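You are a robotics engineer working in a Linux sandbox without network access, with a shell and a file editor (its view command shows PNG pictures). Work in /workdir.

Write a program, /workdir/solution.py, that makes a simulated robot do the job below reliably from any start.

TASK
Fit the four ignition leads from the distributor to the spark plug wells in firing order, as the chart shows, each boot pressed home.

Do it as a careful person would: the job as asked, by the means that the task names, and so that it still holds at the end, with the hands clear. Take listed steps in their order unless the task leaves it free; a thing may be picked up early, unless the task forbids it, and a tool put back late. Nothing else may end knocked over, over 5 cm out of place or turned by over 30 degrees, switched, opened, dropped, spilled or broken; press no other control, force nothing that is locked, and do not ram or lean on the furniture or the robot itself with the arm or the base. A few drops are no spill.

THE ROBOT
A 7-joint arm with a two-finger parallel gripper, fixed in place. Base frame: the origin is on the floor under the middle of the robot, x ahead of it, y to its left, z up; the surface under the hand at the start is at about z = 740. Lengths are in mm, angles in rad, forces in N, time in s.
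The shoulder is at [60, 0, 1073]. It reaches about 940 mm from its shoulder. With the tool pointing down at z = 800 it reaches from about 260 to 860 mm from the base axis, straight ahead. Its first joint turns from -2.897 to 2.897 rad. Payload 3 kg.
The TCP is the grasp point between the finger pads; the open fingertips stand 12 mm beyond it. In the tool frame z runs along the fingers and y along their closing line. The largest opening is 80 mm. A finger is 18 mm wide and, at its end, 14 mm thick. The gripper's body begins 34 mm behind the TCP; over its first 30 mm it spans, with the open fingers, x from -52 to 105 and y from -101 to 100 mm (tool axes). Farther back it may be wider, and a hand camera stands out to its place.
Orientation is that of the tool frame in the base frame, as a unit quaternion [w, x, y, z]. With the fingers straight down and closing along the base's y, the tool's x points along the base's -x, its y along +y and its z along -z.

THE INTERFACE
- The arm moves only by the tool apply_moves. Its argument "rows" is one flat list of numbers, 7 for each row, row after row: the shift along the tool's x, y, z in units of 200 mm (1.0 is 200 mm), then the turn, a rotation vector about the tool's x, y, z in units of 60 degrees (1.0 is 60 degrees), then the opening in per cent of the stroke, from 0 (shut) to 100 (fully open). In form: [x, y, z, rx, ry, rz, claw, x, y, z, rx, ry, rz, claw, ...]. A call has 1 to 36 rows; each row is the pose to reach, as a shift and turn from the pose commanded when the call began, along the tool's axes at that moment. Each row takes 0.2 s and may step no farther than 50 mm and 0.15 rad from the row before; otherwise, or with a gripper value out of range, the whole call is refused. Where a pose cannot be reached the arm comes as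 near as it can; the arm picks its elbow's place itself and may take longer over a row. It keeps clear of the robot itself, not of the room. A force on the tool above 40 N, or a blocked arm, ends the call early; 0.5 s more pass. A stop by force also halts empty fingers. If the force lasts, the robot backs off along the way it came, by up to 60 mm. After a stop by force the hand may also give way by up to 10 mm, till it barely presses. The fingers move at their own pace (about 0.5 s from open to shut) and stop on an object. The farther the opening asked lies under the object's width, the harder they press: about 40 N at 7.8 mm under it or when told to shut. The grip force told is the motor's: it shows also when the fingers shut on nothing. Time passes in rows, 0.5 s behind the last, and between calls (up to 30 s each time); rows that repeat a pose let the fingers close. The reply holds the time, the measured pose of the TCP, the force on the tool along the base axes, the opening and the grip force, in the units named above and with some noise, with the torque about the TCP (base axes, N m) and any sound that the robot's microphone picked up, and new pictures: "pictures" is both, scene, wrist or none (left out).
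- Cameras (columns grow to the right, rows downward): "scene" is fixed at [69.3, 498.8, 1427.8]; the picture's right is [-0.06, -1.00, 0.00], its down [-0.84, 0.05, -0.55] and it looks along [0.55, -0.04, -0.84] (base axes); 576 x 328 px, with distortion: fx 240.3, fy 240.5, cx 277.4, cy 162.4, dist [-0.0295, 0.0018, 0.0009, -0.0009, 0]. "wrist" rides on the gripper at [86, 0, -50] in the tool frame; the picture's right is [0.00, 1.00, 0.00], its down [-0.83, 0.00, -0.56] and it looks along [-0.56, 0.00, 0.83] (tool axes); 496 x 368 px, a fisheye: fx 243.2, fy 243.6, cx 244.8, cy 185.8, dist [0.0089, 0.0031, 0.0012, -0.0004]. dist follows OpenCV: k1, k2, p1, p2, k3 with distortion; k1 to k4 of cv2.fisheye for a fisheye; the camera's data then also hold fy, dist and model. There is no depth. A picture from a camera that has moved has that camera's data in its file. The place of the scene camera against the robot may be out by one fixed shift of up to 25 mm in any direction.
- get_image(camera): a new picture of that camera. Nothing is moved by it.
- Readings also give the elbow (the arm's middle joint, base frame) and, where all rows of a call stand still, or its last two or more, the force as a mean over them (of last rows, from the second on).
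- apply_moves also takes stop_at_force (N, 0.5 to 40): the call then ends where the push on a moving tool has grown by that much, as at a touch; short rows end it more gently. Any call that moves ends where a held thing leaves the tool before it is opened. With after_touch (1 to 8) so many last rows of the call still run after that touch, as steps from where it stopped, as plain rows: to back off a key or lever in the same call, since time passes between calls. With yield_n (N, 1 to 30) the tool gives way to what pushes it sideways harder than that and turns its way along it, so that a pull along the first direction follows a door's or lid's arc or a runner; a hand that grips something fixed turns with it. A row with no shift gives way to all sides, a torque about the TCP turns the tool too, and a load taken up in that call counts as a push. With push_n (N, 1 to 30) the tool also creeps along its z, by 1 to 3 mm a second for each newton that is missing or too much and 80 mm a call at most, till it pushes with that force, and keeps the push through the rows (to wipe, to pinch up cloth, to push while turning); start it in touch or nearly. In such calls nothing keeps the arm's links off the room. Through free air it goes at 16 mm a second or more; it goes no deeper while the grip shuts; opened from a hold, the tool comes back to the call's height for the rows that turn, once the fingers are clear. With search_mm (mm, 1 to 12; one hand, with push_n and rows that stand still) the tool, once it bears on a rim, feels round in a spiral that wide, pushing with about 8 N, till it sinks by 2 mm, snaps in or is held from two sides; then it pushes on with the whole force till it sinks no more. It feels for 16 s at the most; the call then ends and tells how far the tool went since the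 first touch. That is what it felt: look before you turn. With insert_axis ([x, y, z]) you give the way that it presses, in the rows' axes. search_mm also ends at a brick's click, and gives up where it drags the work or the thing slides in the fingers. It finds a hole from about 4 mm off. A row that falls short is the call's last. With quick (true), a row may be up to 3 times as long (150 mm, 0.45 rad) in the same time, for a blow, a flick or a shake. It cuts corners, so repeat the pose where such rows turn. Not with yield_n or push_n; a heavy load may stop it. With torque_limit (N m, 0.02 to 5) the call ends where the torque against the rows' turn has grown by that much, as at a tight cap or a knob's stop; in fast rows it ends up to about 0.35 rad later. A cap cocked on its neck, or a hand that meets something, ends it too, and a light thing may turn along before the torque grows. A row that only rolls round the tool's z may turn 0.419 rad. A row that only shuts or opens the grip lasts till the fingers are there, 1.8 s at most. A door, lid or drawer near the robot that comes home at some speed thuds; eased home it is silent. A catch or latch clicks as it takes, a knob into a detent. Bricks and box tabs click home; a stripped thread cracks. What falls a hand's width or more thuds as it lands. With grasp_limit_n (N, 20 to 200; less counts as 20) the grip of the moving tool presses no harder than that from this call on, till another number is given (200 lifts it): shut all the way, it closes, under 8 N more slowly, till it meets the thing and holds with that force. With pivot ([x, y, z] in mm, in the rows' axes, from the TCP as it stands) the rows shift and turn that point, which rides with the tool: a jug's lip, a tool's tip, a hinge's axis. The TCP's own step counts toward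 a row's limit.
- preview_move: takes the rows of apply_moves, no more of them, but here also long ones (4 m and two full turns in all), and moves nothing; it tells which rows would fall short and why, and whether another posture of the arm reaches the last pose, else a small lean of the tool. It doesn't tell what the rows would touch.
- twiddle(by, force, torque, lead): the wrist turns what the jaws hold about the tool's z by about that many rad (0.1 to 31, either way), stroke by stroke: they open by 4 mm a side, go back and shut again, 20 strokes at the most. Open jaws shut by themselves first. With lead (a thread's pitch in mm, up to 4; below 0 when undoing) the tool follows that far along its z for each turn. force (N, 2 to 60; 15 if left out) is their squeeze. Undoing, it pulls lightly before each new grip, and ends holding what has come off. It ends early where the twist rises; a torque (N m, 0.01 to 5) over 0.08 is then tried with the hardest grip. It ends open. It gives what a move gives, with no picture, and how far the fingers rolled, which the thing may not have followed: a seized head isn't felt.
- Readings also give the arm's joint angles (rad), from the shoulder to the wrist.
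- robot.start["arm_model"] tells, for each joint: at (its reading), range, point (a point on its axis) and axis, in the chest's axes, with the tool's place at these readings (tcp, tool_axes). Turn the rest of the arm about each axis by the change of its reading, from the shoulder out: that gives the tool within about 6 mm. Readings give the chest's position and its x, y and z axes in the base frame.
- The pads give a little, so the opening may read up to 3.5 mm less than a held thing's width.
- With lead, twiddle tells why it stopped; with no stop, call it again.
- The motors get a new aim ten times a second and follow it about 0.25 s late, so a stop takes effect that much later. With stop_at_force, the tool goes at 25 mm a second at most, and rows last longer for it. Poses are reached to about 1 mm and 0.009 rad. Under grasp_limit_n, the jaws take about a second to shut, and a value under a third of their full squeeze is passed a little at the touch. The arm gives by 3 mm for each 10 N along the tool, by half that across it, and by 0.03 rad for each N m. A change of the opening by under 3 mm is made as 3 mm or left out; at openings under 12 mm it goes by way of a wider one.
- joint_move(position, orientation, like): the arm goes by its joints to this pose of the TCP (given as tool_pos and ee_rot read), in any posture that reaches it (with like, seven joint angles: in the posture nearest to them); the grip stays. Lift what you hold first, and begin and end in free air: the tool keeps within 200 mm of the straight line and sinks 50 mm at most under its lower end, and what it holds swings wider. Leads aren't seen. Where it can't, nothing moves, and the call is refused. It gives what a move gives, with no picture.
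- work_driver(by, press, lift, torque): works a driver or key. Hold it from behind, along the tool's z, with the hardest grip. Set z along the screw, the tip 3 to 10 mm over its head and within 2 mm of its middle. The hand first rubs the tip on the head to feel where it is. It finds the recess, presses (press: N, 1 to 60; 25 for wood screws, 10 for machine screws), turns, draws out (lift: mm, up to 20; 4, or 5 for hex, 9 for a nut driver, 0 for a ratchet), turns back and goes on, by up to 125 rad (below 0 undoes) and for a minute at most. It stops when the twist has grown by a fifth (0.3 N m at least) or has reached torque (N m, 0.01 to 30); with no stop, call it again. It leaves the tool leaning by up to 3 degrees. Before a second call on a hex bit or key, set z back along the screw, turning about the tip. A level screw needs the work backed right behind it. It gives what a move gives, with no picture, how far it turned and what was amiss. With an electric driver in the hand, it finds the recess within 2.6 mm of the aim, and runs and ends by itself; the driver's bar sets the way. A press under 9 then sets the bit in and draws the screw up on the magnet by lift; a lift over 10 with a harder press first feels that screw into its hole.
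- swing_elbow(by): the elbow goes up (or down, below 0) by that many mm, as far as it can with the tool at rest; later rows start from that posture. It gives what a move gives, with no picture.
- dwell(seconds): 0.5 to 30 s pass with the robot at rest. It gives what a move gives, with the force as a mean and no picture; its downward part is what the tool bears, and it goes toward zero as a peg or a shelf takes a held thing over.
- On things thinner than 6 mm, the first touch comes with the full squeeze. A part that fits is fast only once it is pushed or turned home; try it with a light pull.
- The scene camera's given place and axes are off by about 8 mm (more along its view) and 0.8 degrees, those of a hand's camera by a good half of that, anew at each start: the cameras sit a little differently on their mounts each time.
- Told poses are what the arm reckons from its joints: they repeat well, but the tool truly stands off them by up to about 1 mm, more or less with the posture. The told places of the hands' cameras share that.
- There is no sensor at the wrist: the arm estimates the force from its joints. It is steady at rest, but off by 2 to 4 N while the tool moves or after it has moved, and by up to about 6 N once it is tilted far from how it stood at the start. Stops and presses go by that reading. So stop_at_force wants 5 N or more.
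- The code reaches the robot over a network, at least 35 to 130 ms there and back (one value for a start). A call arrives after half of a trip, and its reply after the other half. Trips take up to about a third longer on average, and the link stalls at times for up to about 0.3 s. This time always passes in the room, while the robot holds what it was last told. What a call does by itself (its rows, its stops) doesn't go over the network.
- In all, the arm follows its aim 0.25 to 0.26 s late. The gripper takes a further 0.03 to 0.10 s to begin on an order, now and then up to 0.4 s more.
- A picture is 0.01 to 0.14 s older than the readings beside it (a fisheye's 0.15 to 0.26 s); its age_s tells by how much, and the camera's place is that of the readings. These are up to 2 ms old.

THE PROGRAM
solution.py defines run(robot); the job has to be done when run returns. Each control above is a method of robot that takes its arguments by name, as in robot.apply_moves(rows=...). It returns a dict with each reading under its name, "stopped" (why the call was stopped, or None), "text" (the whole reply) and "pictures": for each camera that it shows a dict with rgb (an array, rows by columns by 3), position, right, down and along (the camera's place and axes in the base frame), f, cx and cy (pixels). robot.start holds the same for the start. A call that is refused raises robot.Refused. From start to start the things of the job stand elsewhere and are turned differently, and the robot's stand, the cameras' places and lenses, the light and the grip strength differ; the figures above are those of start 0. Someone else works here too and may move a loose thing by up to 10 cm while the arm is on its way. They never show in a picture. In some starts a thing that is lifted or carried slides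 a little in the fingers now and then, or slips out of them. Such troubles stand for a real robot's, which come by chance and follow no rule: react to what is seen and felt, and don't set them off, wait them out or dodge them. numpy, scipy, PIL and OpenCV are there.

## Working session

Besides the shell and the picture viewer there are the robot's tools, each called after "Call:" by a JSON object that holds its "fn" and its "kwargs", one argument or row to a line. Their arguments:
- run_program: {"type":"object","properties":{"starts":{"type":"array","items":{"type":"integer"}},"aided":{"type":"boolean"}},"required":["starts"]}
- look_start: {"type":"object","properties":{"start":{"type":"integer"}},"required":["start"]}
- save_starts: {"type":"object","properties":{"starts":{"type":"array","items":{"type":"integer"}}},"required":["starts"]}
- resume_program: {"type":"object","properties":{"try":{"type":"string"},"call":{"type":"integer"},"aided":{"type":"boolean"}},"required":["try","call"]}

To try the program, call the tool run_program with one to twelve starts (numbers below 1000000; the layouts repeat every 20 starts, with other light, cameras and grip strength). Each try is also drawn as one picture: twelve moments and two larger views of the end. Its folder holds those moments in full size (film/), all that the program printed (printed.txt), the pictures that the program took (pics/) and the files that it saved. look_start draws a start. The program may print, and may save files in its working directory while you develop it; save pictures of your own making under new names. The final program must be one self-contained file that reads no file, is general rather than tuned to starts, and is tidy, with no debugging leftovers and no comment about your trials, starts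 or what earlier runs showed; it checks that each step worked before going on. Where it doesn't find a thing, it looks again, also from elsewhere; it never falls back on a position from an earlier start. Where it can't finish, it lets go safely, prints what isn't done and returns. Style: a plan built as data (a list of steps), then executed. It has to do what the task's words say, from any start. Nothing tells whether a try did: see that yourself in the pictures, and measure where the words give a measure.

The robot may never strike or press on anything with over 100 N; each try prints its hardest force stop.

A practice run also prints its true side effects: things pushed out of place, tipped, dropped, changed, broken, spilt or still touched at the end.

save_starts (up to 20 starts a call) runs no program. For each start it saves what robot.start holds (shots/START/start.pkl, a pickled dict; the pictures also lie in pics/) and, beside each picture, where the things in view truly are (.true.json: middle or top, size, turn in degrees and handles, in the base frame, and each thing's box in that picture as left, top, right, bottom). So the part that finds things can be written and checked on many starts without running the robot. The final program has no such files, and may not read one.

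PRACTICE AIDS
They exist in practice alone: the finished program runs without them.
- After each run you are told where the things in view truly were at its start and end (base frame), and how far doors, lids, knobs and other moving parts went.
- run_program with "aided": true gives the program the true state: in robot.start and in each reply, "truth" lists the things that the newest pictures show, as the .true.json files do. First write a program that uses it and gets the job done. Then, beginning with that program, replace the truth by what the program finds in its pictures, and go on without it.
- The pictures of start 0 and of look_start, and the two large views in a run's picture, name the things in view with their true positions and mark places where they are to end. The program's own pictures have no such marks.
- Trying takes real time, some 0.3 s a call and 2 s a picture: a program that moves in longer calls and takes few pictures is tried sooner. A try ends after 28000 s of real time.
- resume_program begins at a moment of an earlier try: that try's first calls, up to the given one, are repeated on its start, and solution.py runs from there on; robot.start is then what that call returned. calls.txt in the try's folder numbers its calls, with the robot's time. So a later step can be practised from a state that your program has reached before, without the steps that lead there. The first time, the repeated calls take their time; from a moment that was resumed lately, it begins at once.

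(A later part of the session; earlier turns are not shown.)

Call:
{"fn": "run_program", "kwargs": {
  "starts": [12,4,11,3,1,9,5,7],
  "aided": true
}}

```text
start 12: the program ran to its end; ended at 656 s after 382 calls; force stops 0; side effects: none; picture: runs/018_start12/film.png
truly, at the start (base frame, mm): ignition lead middle [183.0, 780.0, 744.0]; spark plug boot middle [91.0, 710.0, 749.0], turned -42.0 degrees; distributor boot middle [130.0, 684.0, 748.0], turned -41.0 degrees; ignition lead middle [222.0, 712.0, 744.0]; spark plug boot middle [154.0, 618.0, 749.0], turned -24.0 degrees; distributor boot middle [199.0, 606.0, 748.0], turned -24.0 degrees; ignition lead middle [760.0, 364.0, 749.0]; spark plug boot middle [645.0, 353.0, 750.0], turned -74.0 degrees; distributor boot middle [664.0, 314.0, 749.0], turned -75.0 degrees; ignition lead middle [779.0, 355.0, 744.0]; spark plug boot middle [716.0, 253.0, 749.0], turned -21.0 degrees; distributor boot middle [784.0, 246.0, 748.0], turned -12.0 degrees
truly, at the end (base frame, mm): ignition lead middle [519.0, 436.0, 929.0]; spark plug boot middle [508.0, 419.0, 813.0], turned 67.0 degrees; distributor boot middle [494.0, 450.0, 833.0], turned 73.0 degrees; ignition lead middle [438.0, 602.0, 882.0]; spark plug boot middle [334.0, 593.0, 813.0], turned -61.0 degrees; distributor boot middle [504.0, 561.0, 846.0], turned 27.0 degrees; ignition lead middle [756.0, 389.0, 744.0]; spark plug boot middle [648.0, 351.0, 749.0], turned -59.0 degrees; distributor boot middle [670.0, 325.0, 748.0], turned -67.0 degrees; ignition lead middle [486.0, 563.0, 867.0]; spark plug boot middle [450.0, 477.0, 813.0], turned -5.0 degrees; distributor boot middle [475.0, 590.0, 851.0], turned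 107.0 degrees; firing order chart middle [722.0, 739.0, 873.0], turned -46.0 degrees
seat the third lead's distributor boot: something is in the fingers' way
seat the third lead's distributor boot: something is in the fingers' way
Not done: seat the third lead's distributor boot; seat the fourth lead's plug boot; seat the fourth lead's distributor boot; check all boots; stand clear

start 4: the program ran to its end; ended at 338 s after 217 calls; force stops 0; side effects: none; picture: runs/018_start4/film.png
truly, at the start (base frame, mm): ignition lead middle [185.0, 728.0, 744.0]; spark plug boot middle [86.0, 668.0, 749.0], turned -48.0 degrees; distributor boot middle [122.0, 639.0, 748.0], turned -48.0 degrees; ignition lead middle [300.0, 634.0, 744.0]; spark plug boot middle [192.0, 620.0, 749.0], turned -82.0 degrees; distributor boot middle [205.0, 575.0, 748.0], turned -82.0 degrees; ignition lead middle [665.0, 289.0, 744.0]; spark plug boot middle [563.0, 236.0, 749.0], turned -51.0 degrees; distributor boot middle [597.0, 204.0, 748.0], turned -51.0 degrees; ignition lead middle [784.0, 253.0, 744.0]; spark plug boot middle [708.0, 166.0, 749.0], turned -30.0 degrees; distributor boot middle [751.0, 149.0, 748.0], turned -30.0 degrees
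truly, at the end (base frame, mm): ignition lead middle [185.0, 727.0, 744.0]; spark plug boot middle [86.0, 668.0, 749.0], turned -48.0 degrees; distributor boot middle [122.0, 639.0, 748.0], turned -48.0 degrees; ignition lead middle [381.0, 559.0, 920.0]; spark plug boot middle [369.0, 557.0, 813.0], turned -32.0 degrees; distributor boot middle [372.0, 575.0, 828.0], turned -16.0 degrees; ignition lead middle [665.0, 289.0, 744.0]; spark plug boot middle [563.0, 236.0, 749.0], turned -51.0 degrees; distributor boot middle [597.0, 204.0, 748.0], turned -51.0 degrees; ignition lead middle [784.0, 253.0, 744.0]; spark plug boot middle [708.0, 166.0, 749.0], turned -30.0 degrees; distributor boot middle [751.0, 149.0, 748.0], turned -30.0 degrees; firing order chart middle [586.0, 754.0, 873.0], turned -39.0 degrees
seat the first lead's distributor boot: the boot is not home yet
seat the first lead's distributor boot: the boot is not home yet
Not done: seat the first lead's distributor boot; seat the second lead's plug boot; seat the second lead's distributor boot; seat the third lead's plug boot; seat the third lead's distributor boot; seat the fourth lead's plug boot; seat the fourth lead's distributor boot; check all boots; stand clear

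start 11: the program ran to its end; ended at 578 s after 323 calls; force stops 2, the hardest at 60 N; side effects: ht lead d is still touched; picture: runs/018_start11/film.png
truly, at the start (base frame, mm): ignition lead middle [159.0, 812.0, 744.0]; spark plug boot middle [44.0, 811.0, 749.0], turned -78.0 degrees; distributor boot middle [60.0, 767.0, 748.0], turned -78.0 degrees; ignition lead middle [254.0, 749.0, 744.0]; spark plug boot middle [161.0, 680.0, 749.0], turned -42.0 degrees; distributor boot middle [200.0, 654.0, 748.0], turned -42.0 degrees; ignition lead middle [684.0, 447.0, 744.0]; spark plug boot middle [591.0, 380.0, 749.0], turned -43.0 degrees; distributor boot middle [626.0, 356.0, 748.0], turned -46.0 degrees; ignition lead middle [648.0, 321.0, 744.0]; spark plug boot middle [551.0, 258.0, 749.0], turned -47.0 degrees; distributor boot middle [588.0, 230.0, 748.0], turned -45.0 degrees
truly, at the end (base frame, mm): ignition lead middle [159.0, 812.0, 744.0]; spark plug boot middle [44.0, 811.0, 749.0], turned -78.0 degrees; distributor boot middle [60.0, 767.0, 748.0], turned -78.0 degrees; ignition lead middle [417.0, 564.0, 935.0]; spark plug boot middle [414.0, 512.0, 813.0], turned -54.0 degrees; distributor boot middle [441.0, 624.0, 846.0], turned 137.0 degrees; ignition lead middle [684.0, 447.0, 744.0]; spark plug boot middle [591.0, 380.0, 749.0], turned -43.0 degrees; distributor boot middle [626.0, 356.0, 748.0], turned -46.0 degrees; ignition lead middle [362.0, 650.0, 868.0]; spark plug boot middle [298.0, 628.0, 813.0], turned -84.0 degrees; distributor boot middle [468.0, 596.0, 846.0], turned -12.0 degrees; firing order chart middle [628.0, 780.0, 873.0], turned -48.0 degrees
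seat the second lead's plug boot: the arm has no way to do it
seat the third lead's plug boot: the arm was stopped: the force on the tool passed its limit at 57 N (the readings are from after the stop); the commanded pose is now the measured one
seat the third lead's plug boot: the arm was stopped: the force on the tool passed its limit at 60 N (the readings are from after the stop); the commanded pose is now the measured one
Not done: seat the third lead's plug boot; seat the third lead's distributor boot; seat the fourth lead's plug boot; seat the fourth lead's distributor boot; check all boots; stand clear

start 3: the program ran to its end; ended at 773 s after 420 calls; force stops 1, the hardest at 51 N; side effects: ht lead a is still touched; ht lead b is still touched; picture: runs/018_start3/film.png
truly, at the start (base frame, mm): ignition lead middle [175.0, 762.0, 744.0]; spark plug boot middle [61.0, 740.0, 749.0], turned -67.0 degrees; distributor boot middle [85.0, 700.0, 748.0], turned -67.0 degrees; ignition lead middle [231.0, 611.0, 744.0]; spark plug boot middle [136.0, 572.0, 749.0], turned -76.0 degrees; distributor boot middle [154.0, 529.0, 748.0], turned -75.0 degrees; ignition lead middle [515.0, 307.0, 744.0]; spark plug boot middle [425.0, 231.0, 749.0], turned -19.0 degrees; distributor boot middle [470.0, 223.0, 748.0], turned -19.0 degrees; ignition lead middle [685.0, 236.0, 744.0]; spark plug boot middle [579.0, 191.0, 749.0], turned -55.0 degrees; distributor boot middle [611.0, 156.0, 748.0], turned -55.0 degrees; firing order chart middle [652.0, 660.0, 873.0], turned -57.0 degrees
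truly, at the end (base frame, mm): ignition lead middle [457.0, 488.0, 907.0]; spark plug boot middle [414.0, 441.0, 813.0], turned -63.0 degrees; distributor boot middle [441.0, 554.0, 846.0], turned 168.0 degrees; ignition lead middle [479.0, 484.0, 884.0]; spark plug boot middle [472.0, 384.0, 813.0], turned 79.0 degrees; distributor boot middle [469.0, 581.0, 846.0], turned -82.0 degrees; ignition lead middle [515.0, 307.0, 744.0]; spark plug boot middle [425.0, 231.0, 749.0], turned -19.0 degrees; distributor boot middle [470.0, 223.0, 748.0], turned -19.0 degrees; ignition lead middle [377.0, 512.0, 920.0]; spark plug boot middle [299.0, 557.0, 813.0], turned 140.0 degrees; distributor boot middle [468.0, 525.0, 846.0], turned -66.0 degrees; firing order chart middle [652.0, 660.0, 873.0], turned -57.0 degrees
seat the third lead's distributor boot: the fingers did not close on the distributor boot alone
seat the third lead's distributor boot: the arm was stopped: stopped in row 4: the force on the tool passed its limit at 51 N (the readings are from after the stop); the commanded pose is now the measured one
Not done: seat the third lead's distributor boot; seat the fourth lead's plug boot; seat the fourth lead's distributor boot; check all boots; stand clear

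start 1: the program ran to its end; ended at 423 s after 236 calls; force stops 2, the hardest at 50 N; side effects: ht lead a is still touched; picture: runs/018_start1/film.png
truly, at the start (base frame, mm): ignition lead middle [161.0, 797.0, 747.0]; spark plug boot middle [63.0, 737.0, 757.0], turned -49.0 degrees; distributor boot middle [94.0, 713.0, 749.0], turned -50.0 degrees; ignition lead middle [106.0, 744.0, 745.0]; spark plug boot middle [55.0, 642.0, 749.0], turned -14.0 degrees; distributor boot middle [100.0, 635.0, 748.0], turned -16.0 degrees; ignition lead middle [513.0, 353.0, 744.0]; spark plug boot middle [439.0, 262.0, 749.0], turned -21.0 degrees; distributor boot middle [484.0, 252.0, 748.0], turned -21.0 degrees; ignition lead middle [680.0, 330.0, 744.0]; spark plug boot middle [627.0, 228.0, 749.0], turned -16.0 degrees; distributor boot middle [673.0, 222.0, 748.0], turned -16.0 degrees
truly, at the end (base frame, mm): ignition lead middle [340.0, 574.0, 892.0]; spark plug boot middle [379.0, 477.0, 813.0], turned -76.0 degrees; distributor boot middle [404.0, 590.0, 847.0], turned 152.0 degrees; ignition lead middle [245.0, 721.0, 747.0]; ignition lead middle [513.0, 353.0, 744.0]; spark plug boot middle [439.0, 262.0, 749.0], turned -21.0 degrees; distributor boot middle [484.0, 252.0, 748.0], turned -21.0 degrees; ignition lead middle [349.0, 574.0, 926.0]; spark plug boot middle [263.0, 593.0, 813.0], turned 126.0 degrees; distributor boot middle [433.0, 561.0, 846.0], turned -135.0 degrees; firing order chart middle [552.0, 821.0, 873.0], turned -41.0 degrees
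seat the third lead's plug boot: the arm was stopped: the force on the tool passed its limit at 50 N (the readings are from after the stop); the commanded pose is now the measured one
seat the third lead's plug boot: the arm was stopped: the force on the tool passed its limit at 48 N (the readings are from after the stop); the commanded pose is now the measured one
Not done: seat the third lead's plug boot; seat the third lead's distributor boot; seat the fourth lead's plug boot; seat the fourth lead's distributor boot; check all boots; stand clear

start 9: the program ran to its end; ended at 724 s after 397 calls; force stops 0; side effects: none; picture: runs/018_start9/film.png
truly, at the start (base frame, mm): ignition lead middle [688.0, -27.0, 744.0]; spark plug boot middle [636.0, 76.0, 749.0], turned -142.0 degrees; distributor boot middle [604.0, 43.0, 748.0], turned -142.0 degrees; ignition lead middle [555.0, -109.0, 744.0]; spark plug boot middle [492.0, -27.0, 749.0], turned -149.0 degrees; distributor boot middle [456.0, -57.0, 748.0], turned -148.0 degrees; ignition lead middle [324.0, -474.0, 744.0]; spark plug boot middle [230.0, -403.0, 749.0], turned -101.0 degrees; distributor boot middle [227.0, -449.0, 748.0], turned -101.0 degrees; ignition lead middle [210.0, -561.0, 744.0]; spark plug boot middle [104.0, -516.0, 749.0], turned -102.0 degrees; distributor boot middle [101.0, -562.0, 748.0], turned -102.0 degrees
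truly, at the end (base frame, mm): ignition lead middle [481.0, -303.0, 900.0]; spark plug boot middle [406.0, -308.0, 813.0], turned -142.0 degrees; distributor boot middle [518.0, -335.0, 846.0], turned -35.0 degrees; ignition lead middle [343.0, -369.0, 919.0]; spark plug boot middle [348.0, -366.0, 813.0], turned 48.0 degrees; distributor boot middle [330.0, -359.0, 825.0], turned 64.0 degrees; ignition lead middle [324.0, -474.0, 744.0]; spark plug boot middle [230.0, -403.0, 749.0], turned -101.0 degrees; distributor boot middle [227.0, -449.0, 748.0], turned -101.0 degrees; ignition lead middle [492.0, -279.0, 897.0]; spark plug boot middle [522.0, -192.0, 813.0], turned 53.0 degrees; distributor boot middle [490.0, -363.0, 846.0], turned -92.0 degrees; firing order chart middle [695.0, -480.0, 873.0], turned -130.0 degrees
seat the third lead's distributor boot: the boot is not home yet
seat the third lead's distributor boot: the boot is not home yet
Not done: seat the third lead's distributor boot; seat the fourth lead's plug boot; seat the fourth lead's distributor boot; check all boots; stand clear

start 5: the program ran to its end; ended at 411 s after 248 calls; force stops 0; side effects: none; picture: runs/018_start5/film.png
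truly, at the start (base frame, mm): ignition lead middle [129.0, 776.0, 744.0]; spark plug boot middle [23.0, 731.0, 749.0], turned -56.0 degrees; distributor boot middle [54.0, 697.0, 748.0], turned -56.0 degrees; ignition lead middle [140.0, 658.0, 744.0]; spark plug boot middle [34.0, 611.0, 749.0], turned -55.0 degrees; distributor boot middle [66.0, 578.0, 748.0], turned -55.0 degrees; ignition lead middle [480.0, 318.0, 744.0]; spark plug boot middle [415.0, 220.0, 749.0], turned -13.0 degrees; distributor boot middle [461.0, 217.0, 748.0], turned -13.0 degrees; ignition lead middle [657.0, 338.0, 744.0]; spark plug boot middle [559.0, 278.0, 749.0], turned -48.0 degrees; distributor boot middle [595.0, 249.0, 748.0], turned -48.0 degrees
truly, at the end (base frame, mm): ignition lead middle [357.0, 503.0, 866.0]; spark plug boot middle [344.0, 441.0, 813.0], turned -56.0 degrees; distributor boot middle [370.0, 554.0, 846.0], turned 62.0 degrees; ignition lead middle [320.0, 511.0, 895.0]; distributor boot middle [398.0, 526.0, 846.0], turned -65.0 degrees; ignition lead middle [480.0, 318.0, 744.0]; spark plug boot middle [415.0, 220.0, 749.0], turned -13.0 degrees; distributor boot middle [461.0, 217.0, 748.0], turned -13.0 degrees; ignition lead middle [657.0, 338.0, 744.0]; spark plug boot middle [559.0, 278.0, 749.0], turned -48.0 degrees; distributor boot middle [595.0, 249.0, 748.0], turned -48.0 degrees; firing order chart middle [585.0, 686.0, 873.0], turned -39.0 degrees
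seat the third lead's plug boot: the arm found no way
seat the third lead's plug boot: the arm found no way
Not done: seat the third lead's plug boot; seat the third lead's distributor boot; seat the fourth lead's plug boot; seat the fourth lead's distributor boot; check all boots; stand clear

start 7: the program ran to its end; ended at 988 s after 583 calls; force stops 0; side effects: none; picture: runs/018_start7/film.png
truly, at the start (base frame, mm): ignition lead middle [176.0, 742.0, 744.0]; spark plug boot middle [87.0, 668.0, 749.0], turned -39.0 degrees; distributor boot middle [127.0, 644.0, 748.0], turned -39.0 degrees; ignition lead middle [209.0, 456.0, 790.0]; spark plug boot middle [119.0, 433.0, 750.0], turned -56.0 degrees; distributor boot middle [150.0, 398.0, 748.0], turned -58.0 degrees; ignition lead middle [484.0, 199.0, 744.0]; spark plug boot middle [400.0, 116.0, 749.0], turned -20.0 degrees; distributor boot middle [445.0, 107.0, 748.0], turned -20.0 degrees; ignition lead middle [677.0, 119.0, 744.0]; spark plug boot middle [567.0, 84.0, 749.0], turned -61.0 degrees; distributor boot middle [595.0, 47.0, 748.0], turned -61.0 degrees
truly, at the end (base frame, mm): ignition lead middle [434.0, 369.0, 925.0]; spark plug boot middle [437.0, 277.0, 813.0], turned 100.0 degrees; distributor boot middle [433.0, 476.0, 846.0], turned 86.0 degrees; ignition lead middle [350.0, 398.0, 851.0]; spark plug boot middle [263.0, 451.0, 813.0], turned 163.0 degrees; distributor boot middle [433.0, 419.0, 846.0], turned -50.0 degrees; ignition lead middle [345.0, 371.0, 939.0]; spark plug boot middle [321.0, 393.0, 819.0], turned -46.0 degrees; distributor boot middle [354.0, 369.0, 845.0], turned -52.0 degrees; ignition lead middle [382.0, 386.0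, 936.0]; spark plug boot middle [379.0, 335.0, 813.0], turned -35.0 degrees; distributor boot middle [405.0, 447.0, 846.0], turned -180.0 degrees; firing order chart middle [503.0, 631.0, 873.0], turned -39.0 degrees
seat the fourth lead's plug boot: the boot is not home yet
seat the fourth lead's plug boot: the boot is not home yet
Not done: seat the fourth lead's plug boot; seat the fourth lead's distributor boot; check all boots; stand clear
```

```bash
cd /workdir && wc -l src/*.py dev/*.py && cat src/a_head.py && cat src/f_arm.py
```

```text
    98 src/a_head.py
   127 src/b_view.py
   179 src/c_engine.py
   337 src/d_leads.py
   133 src/e_room.py
   206 src/f_arm.py
   391 src/g_plan.py
    59 src/g_touch.py
   171 src/h1_hand.py
   170 src/h2_scout.py
   166 src/i_job.py
    24 dev/b1.py
    20 dev/b2.py
    16 dev/b3.py
    19 dev/b4.py
    54 dev/ba0.py
    44 dev/base.py
    28 dev/common.py
    25 dev/data.py
    15 dev/e1.py
    19 dev/e2.py
    24 dev/e3.py
    27 dev/e4.py
    23 dev/e5.py
    19 dev/e6.py
    21 dev/e7.py
    17 dev/e8.py
    12 dev/h1.py
    10 dev/h2.py
     8 dev/h3.py
     8 dev/h4.py
    10 dev/hand.py
    48 dev/hooks.py
    35 dev/kin0.py
    17 dev/land.py
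    11 dev/lay.py
    21 dev/p1.py
    19 dev/p2.py
    15 dev/p3.py
    15 dev/p4.py
    25 dev/s.py
     8 dev/sub.py
    16 dev/t1.py
    16 dev/t10.py
    16 dev/t2.py
    15 dev/t20.py
     7 dev/t21.py
    13 dev/t22.py
     8 dev/t23.py
    16 dev/t24.py
    15 dev/t25.py
     9 dev/t26.py
    11 dev/t27.py
    25 dev/t3.py
    15 dev/t4.py
    14 dev/t5.py
     4 dev/t6.py
     8 dev/t7.py
    21 dev/t8.py
    15 dev/t9.py
     9 dev/tr.py
    11 dev/v1.py
    20 dev/v2.py
    27 dev/x1.py
    10 dev/x_mast.py
    31 dev/x_press.py
  3046 total
"""Fit four ignition leads between the distributor and the spark plug wells.

Lengths are in mm and angles in rad, in the robot's base frame unless a name says otherwise.
The engine frame has its origin on the valve cover midway between the wells; u runs from
well 1 to well 4 and v toward the distributor.
"""
from collections import Counter
from collections.abc import Callable
from contextlib import suppress
from dataclasses import dataclass, field, replace
from functools import cache, cached_property, partial
from itertools import permutations, product

import cv2
import numpy as np
from scipy import ndimage
from scipy.optimize import least_squares
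from scipy.spatial import cKDTree
from scipy.spatial.transform import Rotation

DEG = np.pi / 180
UP = np.array([0.0, 0.0, 1.0])

TABLE_Z = 740.0
COVER_HEIGHT = 70.0
WELLS = np.array([[u, 0.0, 0.0] for u in (-123, -41, 41, 123)])
TOWERS = np.array([[20, 98, 26.4], [-20, 98, 26.4], [-20, 138, 26.4], [20, 138, 26.4]])  # clockwise
CHART_LEAN = 28 * DEG
CHART_TOWERS = np.array([[26, 148], [-26, 148], [-26, 200], [26, 200]])  # across and up its face, clockwise


class Trouble(Exception):
    """A step did not work."""


# ---------------------------------------------------------------- geometry

def unit(v):
    v = np.asarray(v, float)
    return v / np.maximum(np.linalg.norm(v, axis=-1, keepdims=True), 1e-12)


def norm(v):
    return np.linalg.norm(v, axis=-1)


def wrap(angle):
    return (angle + np.pi) % (2 * np.pi) - np.pi


def level(azimuth):
    """The level unit vector with this azimuth."""
    return np.stack([np.cos(azimuth), np.sin(azimuth), np.zeros_like(azimuth)], -1)


def azimuth_of(v):
    return np.arctan2(v[..., 1], v[..., 0])


def turn(rotvec):
    return Rotation.from_rotvec(rotvec).as_matrix()


def rotvec_of(matrix):
    return Rotation.from_matrix(matrix).as_rotvec()


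def swing(a, b):
    """The rotation vector of the shortest turn that takes direction a to direction b."""
    axis = np.cross(a, b)
    return unit(axis) * np.arctan2(norm(axis), np.sum(a * b, -1))[..., None]


def across(axis):
    """Two unit vectors at right angles to this axis and to each other."""
    first = unit(np.cross(axis, np.where(np.abs(axis[..., 2:]) < 0.9, UP, [1.0, 0, 0])))
    return first, np.cross(axis, first)


def lean(heading, tilt):
    """Tool axes with the fingers tilted from straight down toward the heading, the camera behind."""
    z = np.sin(tilt) * level(heading) - np.cos(tilt) * UP
    x = -np.cos(tilt) * level(heading) - np.sin(tilt) * UP
    return np.stack([x, np.cross(z, x), z], -1)


def lattice(*ticks):
    """All combinations of these coordinates, one in each row."""
    return np.stack(np.meshgrid(*ticks, indexing="ij"), -1).reshape(-1, len(ticks)).astype(float)


def span(low, high, step):
    return np.linspace(low, high, int(round((high - low) / step)) + 1)


def ramp(x, zero, one):
    return np.clip((x - zero) / (one - zero), 0, 1)


# ---------------------------------------------------------------- the arm

STANCES = np.array([(0, 0)] + [(side * swivel, -side * roll) for swivel, roll in (
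    (1.2, 0.8), (1.15, 2.3), (0.6, 0.4), (0.3, 1.8), (1.7, 1.0), (2.1, 1.2)) for side in (1, -1)])  # joints 3 and 5


class Kinematics:
    """The arm's joints, for sorting out many poses at once."""

    def __init__(self, start):
        model, chest = start["arm_model"], np.array(start["chest position"])
        self.home = np.array(model["at"])
        self.low, self.high = np.array(model["range"]).T
        self.points, self.axes = np.array(model["point"]) + chest, unit(model["axis"])
        self.tcp, self.tool_axes = np.array(model["tcp"]) + chest, np.array(model["tool_axes"]).T
        self.shoulder = self.points[0]
        self.mast = np.array([-157, 150 * np.sign(start["pictures"]["scene"]["position"][1])])

    def forward(self, joints):
        rotation, shift = np.tile(np.eye(3), (len(joints), 1, 1)), np.zeros((len(joints), 3))
        points, axes = [], []
        for point, axis, angle in zip(self.points, self.axes, (joints - self.home).T[..., None, None]):
            points.append(rotation @ point + shift)
            axes.append(rotation @ axis)
            skew = np.cross(np.eye(3), axis)
            rotation = rotation @ (np.eye(3) + np.sin(angle) * skew + (1 - np.cos(angle)) * (skew @ skew))
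            shift = points[-1] - rotation @ point
        return rotation @ self.tcp + shift, rotation @ self.tool_axes, np.stack(points, 1), np.stack(axes, 1)

    def solve(self, places, axes, joints, rounds=30):
        """The joint angles for these poses that lie nearest to the given ones, and what error is left."""
        for _ in range(rounds):
            tcp, tool_axes, points, hinges = self.forward(joints)
            twist = np.cross(tool_axes, axes, axis=-2).sum(2) / 2
            cosine = (np.sum(tool_axes * axes, (1, 2)) - 1) / 2
            error = np.hstack([(places - tcp) / 300, unit(twist) * np.arctan2(norm(twist), cosine)[:, None]])
            lever = np.concatenate([np.cross(hinges, tcp[:, None] - points) / 300, hinges], 2)
            step = lever @ np.linalg.solve(lever.transpose(0, 2, 1) @ lever + 1e-3 * np.eye(6), error[..., None])
            joints = np.clip(joints + step[..., 0] / np.maximum(1, np.abs(step).max(1) / 0.4), self.low, self.high)
        return joints, norm(error)

    def ease(self, joints, error):
        """How far postures are from the joints' ends, a straight wrist or arm, a low elbow and the camera's mast."""
        to_ends = np.minimum(joints - self.low, self.high - joints).min(1)
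        elbow = self.forward(joints)[2][:, 3]
        room = np.min([to_ends, np.abs(joints[:, 5]), joints[:, 3] - 0.55, (elbow[:, 2] - self.shoulder[2] + 40) / 250,
                       (norm(elbow[:, :2] - self.mast) - 110) / 200], 0)
        return np.where(error < 0.01, np.minimum(room, 0.5), -1)

    def trail(self, places, axes, joints):
        """The least ease on each path (a row of poses) when it is begun in these postures."""
        ease = 1
        for knot in range(places.shape[1]):
            joints, error = self.solve(places[:, knot], axes[:, knot], joints, rounds=3)
            ease = np.minimum(ease, self.ease(joints, error))
        return ease

    def postures(self, places, axes, stances=STANCES):
        """For each path, the best posture to begin it in and its least ease on the way."""
        count = len(stances)
        swivel, roll = np.tile(stances, (len(places), 1)).T
        places, axes = np.repeat(places, count, 0), np.repeat(axes, count, 0)
        seeds = np.tile([0, 0, 0, 2.1, 0, 0.9, 0], (len(places), 1))
        seeds[:, 0], seeds[:, 1] = azimuth_of(places[:, 0] - self.shoulder) - swivel, 0.2 + 0.5 * np.abs(swivel)
        seeds[:, 2], seeds[:, 4] = swivel, roll
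        left = self.forward(seeds)[1].transpose(0, 2, 1) @ axes[:, 0]
        middle = (self.low[6] + self.high[6]) / 2
        seeds[:, 6] = middle + wrap(np.arctan2(left[:, 1, 0] - left[:, 0, 1], left[:, 0, 0] + left[:, 1, 1]) - middle)
        first, _ = self.solve(places[:, 0], axes[:, 0], np.clip(seeds, self.low, self.high))
        ease = self.trail(places, axes, first)
        best = (np.minimum(ease, 0.35) - 0.04 * np.abs(swivel) - 0.02 * np.abs(roll)).reshape(-1, count).argmax(1)
        best += np.arange(0, len(ease), count)
        return first[best], ease[best]

    def stops(self, start, goal):
        """Postures on the straight way between two, so close that the tool neither dips nor bulges much between them."""
        places = self.forward(np.linspace(start, goal, 13))[0]
        dip, bulge = places[[0, -1], 2].min() - places[:, 2].min(), norm(places - np.linspace(places[0], places[-1], 13)).max()
        if dip < 25 and bulge < 120 and np.abs((goal - start) * [1, 1, 1, 1, 0.7, 1, 0.35]).max() < 1.2:
            return [goal]
        return self.stops(start, (start + goal) / 2) + self.stops((start + goal) / 2, goal)

    def polar(self, places, axes):
        """Poses as bearing, reach and height round the shoulder, heading off the bearing, and tilt."""
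        offset = places - self.shoulder
        bearing = azimuth_of(offset)
        heading = azimuth_of(-(turn(swing(axes[..., 2], -UP)) @ axes)[..., 0])
        tilt = rotvec_of(lean(heading, 0).transpose(0, 2, 1) @ axes)
        return np.column_stack([bearing, norm(offset[:, :2]), places[:, 2],
                                wrap(heading - bearing - np.pi / 4) + np.pi / 4, tilt])

    def arc(self, start, goal, shares):
        """Poses at these shares of a way that goes round the shoulder and keeps the wrist within its turn."""
        first, last = self.polar(np.array([start[0], goal[0]]), np.array([start[1], goal[1]]))
        way = first + np.outer(shares, last - first)
        places = self.shoulder * [1, 1, 0] + way[:, 1:2] * level(way[:, 0]) + way[:, 2:3] * UP
        return list(zip(places, lean(way[:, 0] + way[:, 3], 0) @ turn(way[:, 4:])))


class Arm:
    """The robot's controls. A pose is a pair: the TCP's place and the tool's axes as columns."""

    def __init__(self, robot):
        self.robot, self.reading = robot, robot.start
        self.kinematics = Kinematics(robot.start)
        self.opening = 80.0
        self.mount = np.zeros(7)
        self.heard = Counter()  # how many boots have snapped home and popped out so far

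    @property
    def pose(self):
        w, x, y, z = self.reading["ee_rot"]
        return np.array(self.reading["tool_pos"], float), Rotation.from_quat([x, y, z, w]).as_matrix()

    @property
    def force(self):
        return np.array(self.reading.get("mean force", self.reading["contact_force"]), float)

    @property
    def joints(self):
        return np.array(self.reading["joint angles"], float)

    @property
    def width(self):
        return self.reading["gripper_width"]

    @property
    def holding(self):
        return self.opening == 0 and self.width > 2

    def listen(self, reply):
        self.heard.update(sound for sound in ("snap", "pop") if sound in reply["text"])
        return reply

    def offsets(self, path):
        """The shifts and turns, along the tool's axes, from the present pose to those of a path."""
        place, axes = self.pose
        offsets = [np.zeros(6)]
        for goal, goal_axes in path:
            short = rotvec_of(axes.T @ goal_axes)
            rotvec = min((short, short - 2 * np.pi * unit(short)), key=lambda r: norm(r - offsets[-1][3:]))
            offsets.append(np.concatenate([(goal - place) @ axes, rotvec]))
        return np.array(offsets)

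    def rows(self, offsets):
        scaled = np.column_stack([offsets / np.repeat([200, np.pi / 3], 3), np.full(len(offsets), self.opening / 0.8)])
        return scaled.ravel().tolist()

    def can_follow(self, path):
        offsets = self.offsets(path)[1:]
        offsets = offsets[np.unique(np.linspace(0, len(offsets) - 1, 36).round().astype(int))]
        try:
            reply = self.robot.preview_move(rows=self.rows(offsets))
        except self.robot.Refused as refusal:
            note("preview refused", refusal)  # DEV
            return False
        if "would fall short" in reply: note("preview", reply["text"][:200])  # DEV
        return "would fall short" not in reply

    def follow(self, path, step=40.0, swivel=0.13, rest=0, **options):
        """Go through these poses by at most step and swivel in a row; False if a touch ended it."""
        while True:
            knots, rows, owners = self.offsets(path), [], []
            for index, (start, goal) in enumerate(zip(knots, knots[1:])):
                change = goal - start
                count = int(np.ceil(max(norm(change[:3]) / step, norm(change[3:]) / swivel, 1)))
                rows += list(np.linspace(start, goal, count + 1)[1:])
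                owners += [index] * count
            room = 36 - rest
            rows = rows[:room]
            self.reading = self.listen(self.robot.apply_moves(rows=self.rows(np.array(rows + rows[-1:] * rest)), **options))
            note_move(self, path)  # DEV
            if self.reading["stopped"]:
                return False
            if len(owners) <= room:
                return True
            path = path[owners[room]:]

    def travel(self, path, **options):
        """Follow a path through free air to its end."""
        if not self.follow(path, **options):
            raise Trouble(f"the arm was stopped: {self.reading['stopped']}")
        if norm(self.pose[0] - path[-1][0]) > 25:
            raise Trouble("the arm fell short")

    def swing_to(self, pose, joints):
        """Go by the joints to a pose, in this posture."""
        x, y, z, w = Rotation.from_matrix(pose[1]).as_quat().tolist()
        self.reading = self.listen(self.robot.joint_move(position=pose[0].tolist(), orientation=[w, x, y, z], like=joints.tolist()))
        note_move(self, [pose])  # DEV
        if self.reading["stopped"]:
            raise Trouble(f"the arm was stopped: {self.reading['stopped']}")

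    def set_jaws(self, opening):
        self.opening = opening
        self.follow([self.pose], rest=2)

    def photo(self, camera="wrist"):
        reply = self.listen(self.robot.get_image(camera=camera))
        picture = reply["pictures"][camera]
        note_picture(self, camera, picture, reply)  # DEV
        if camera == "scene":
            return View(picture)
        return View(picture, self.pose, hand_outline(self.pose, self.width)).remount(self.mount)
```

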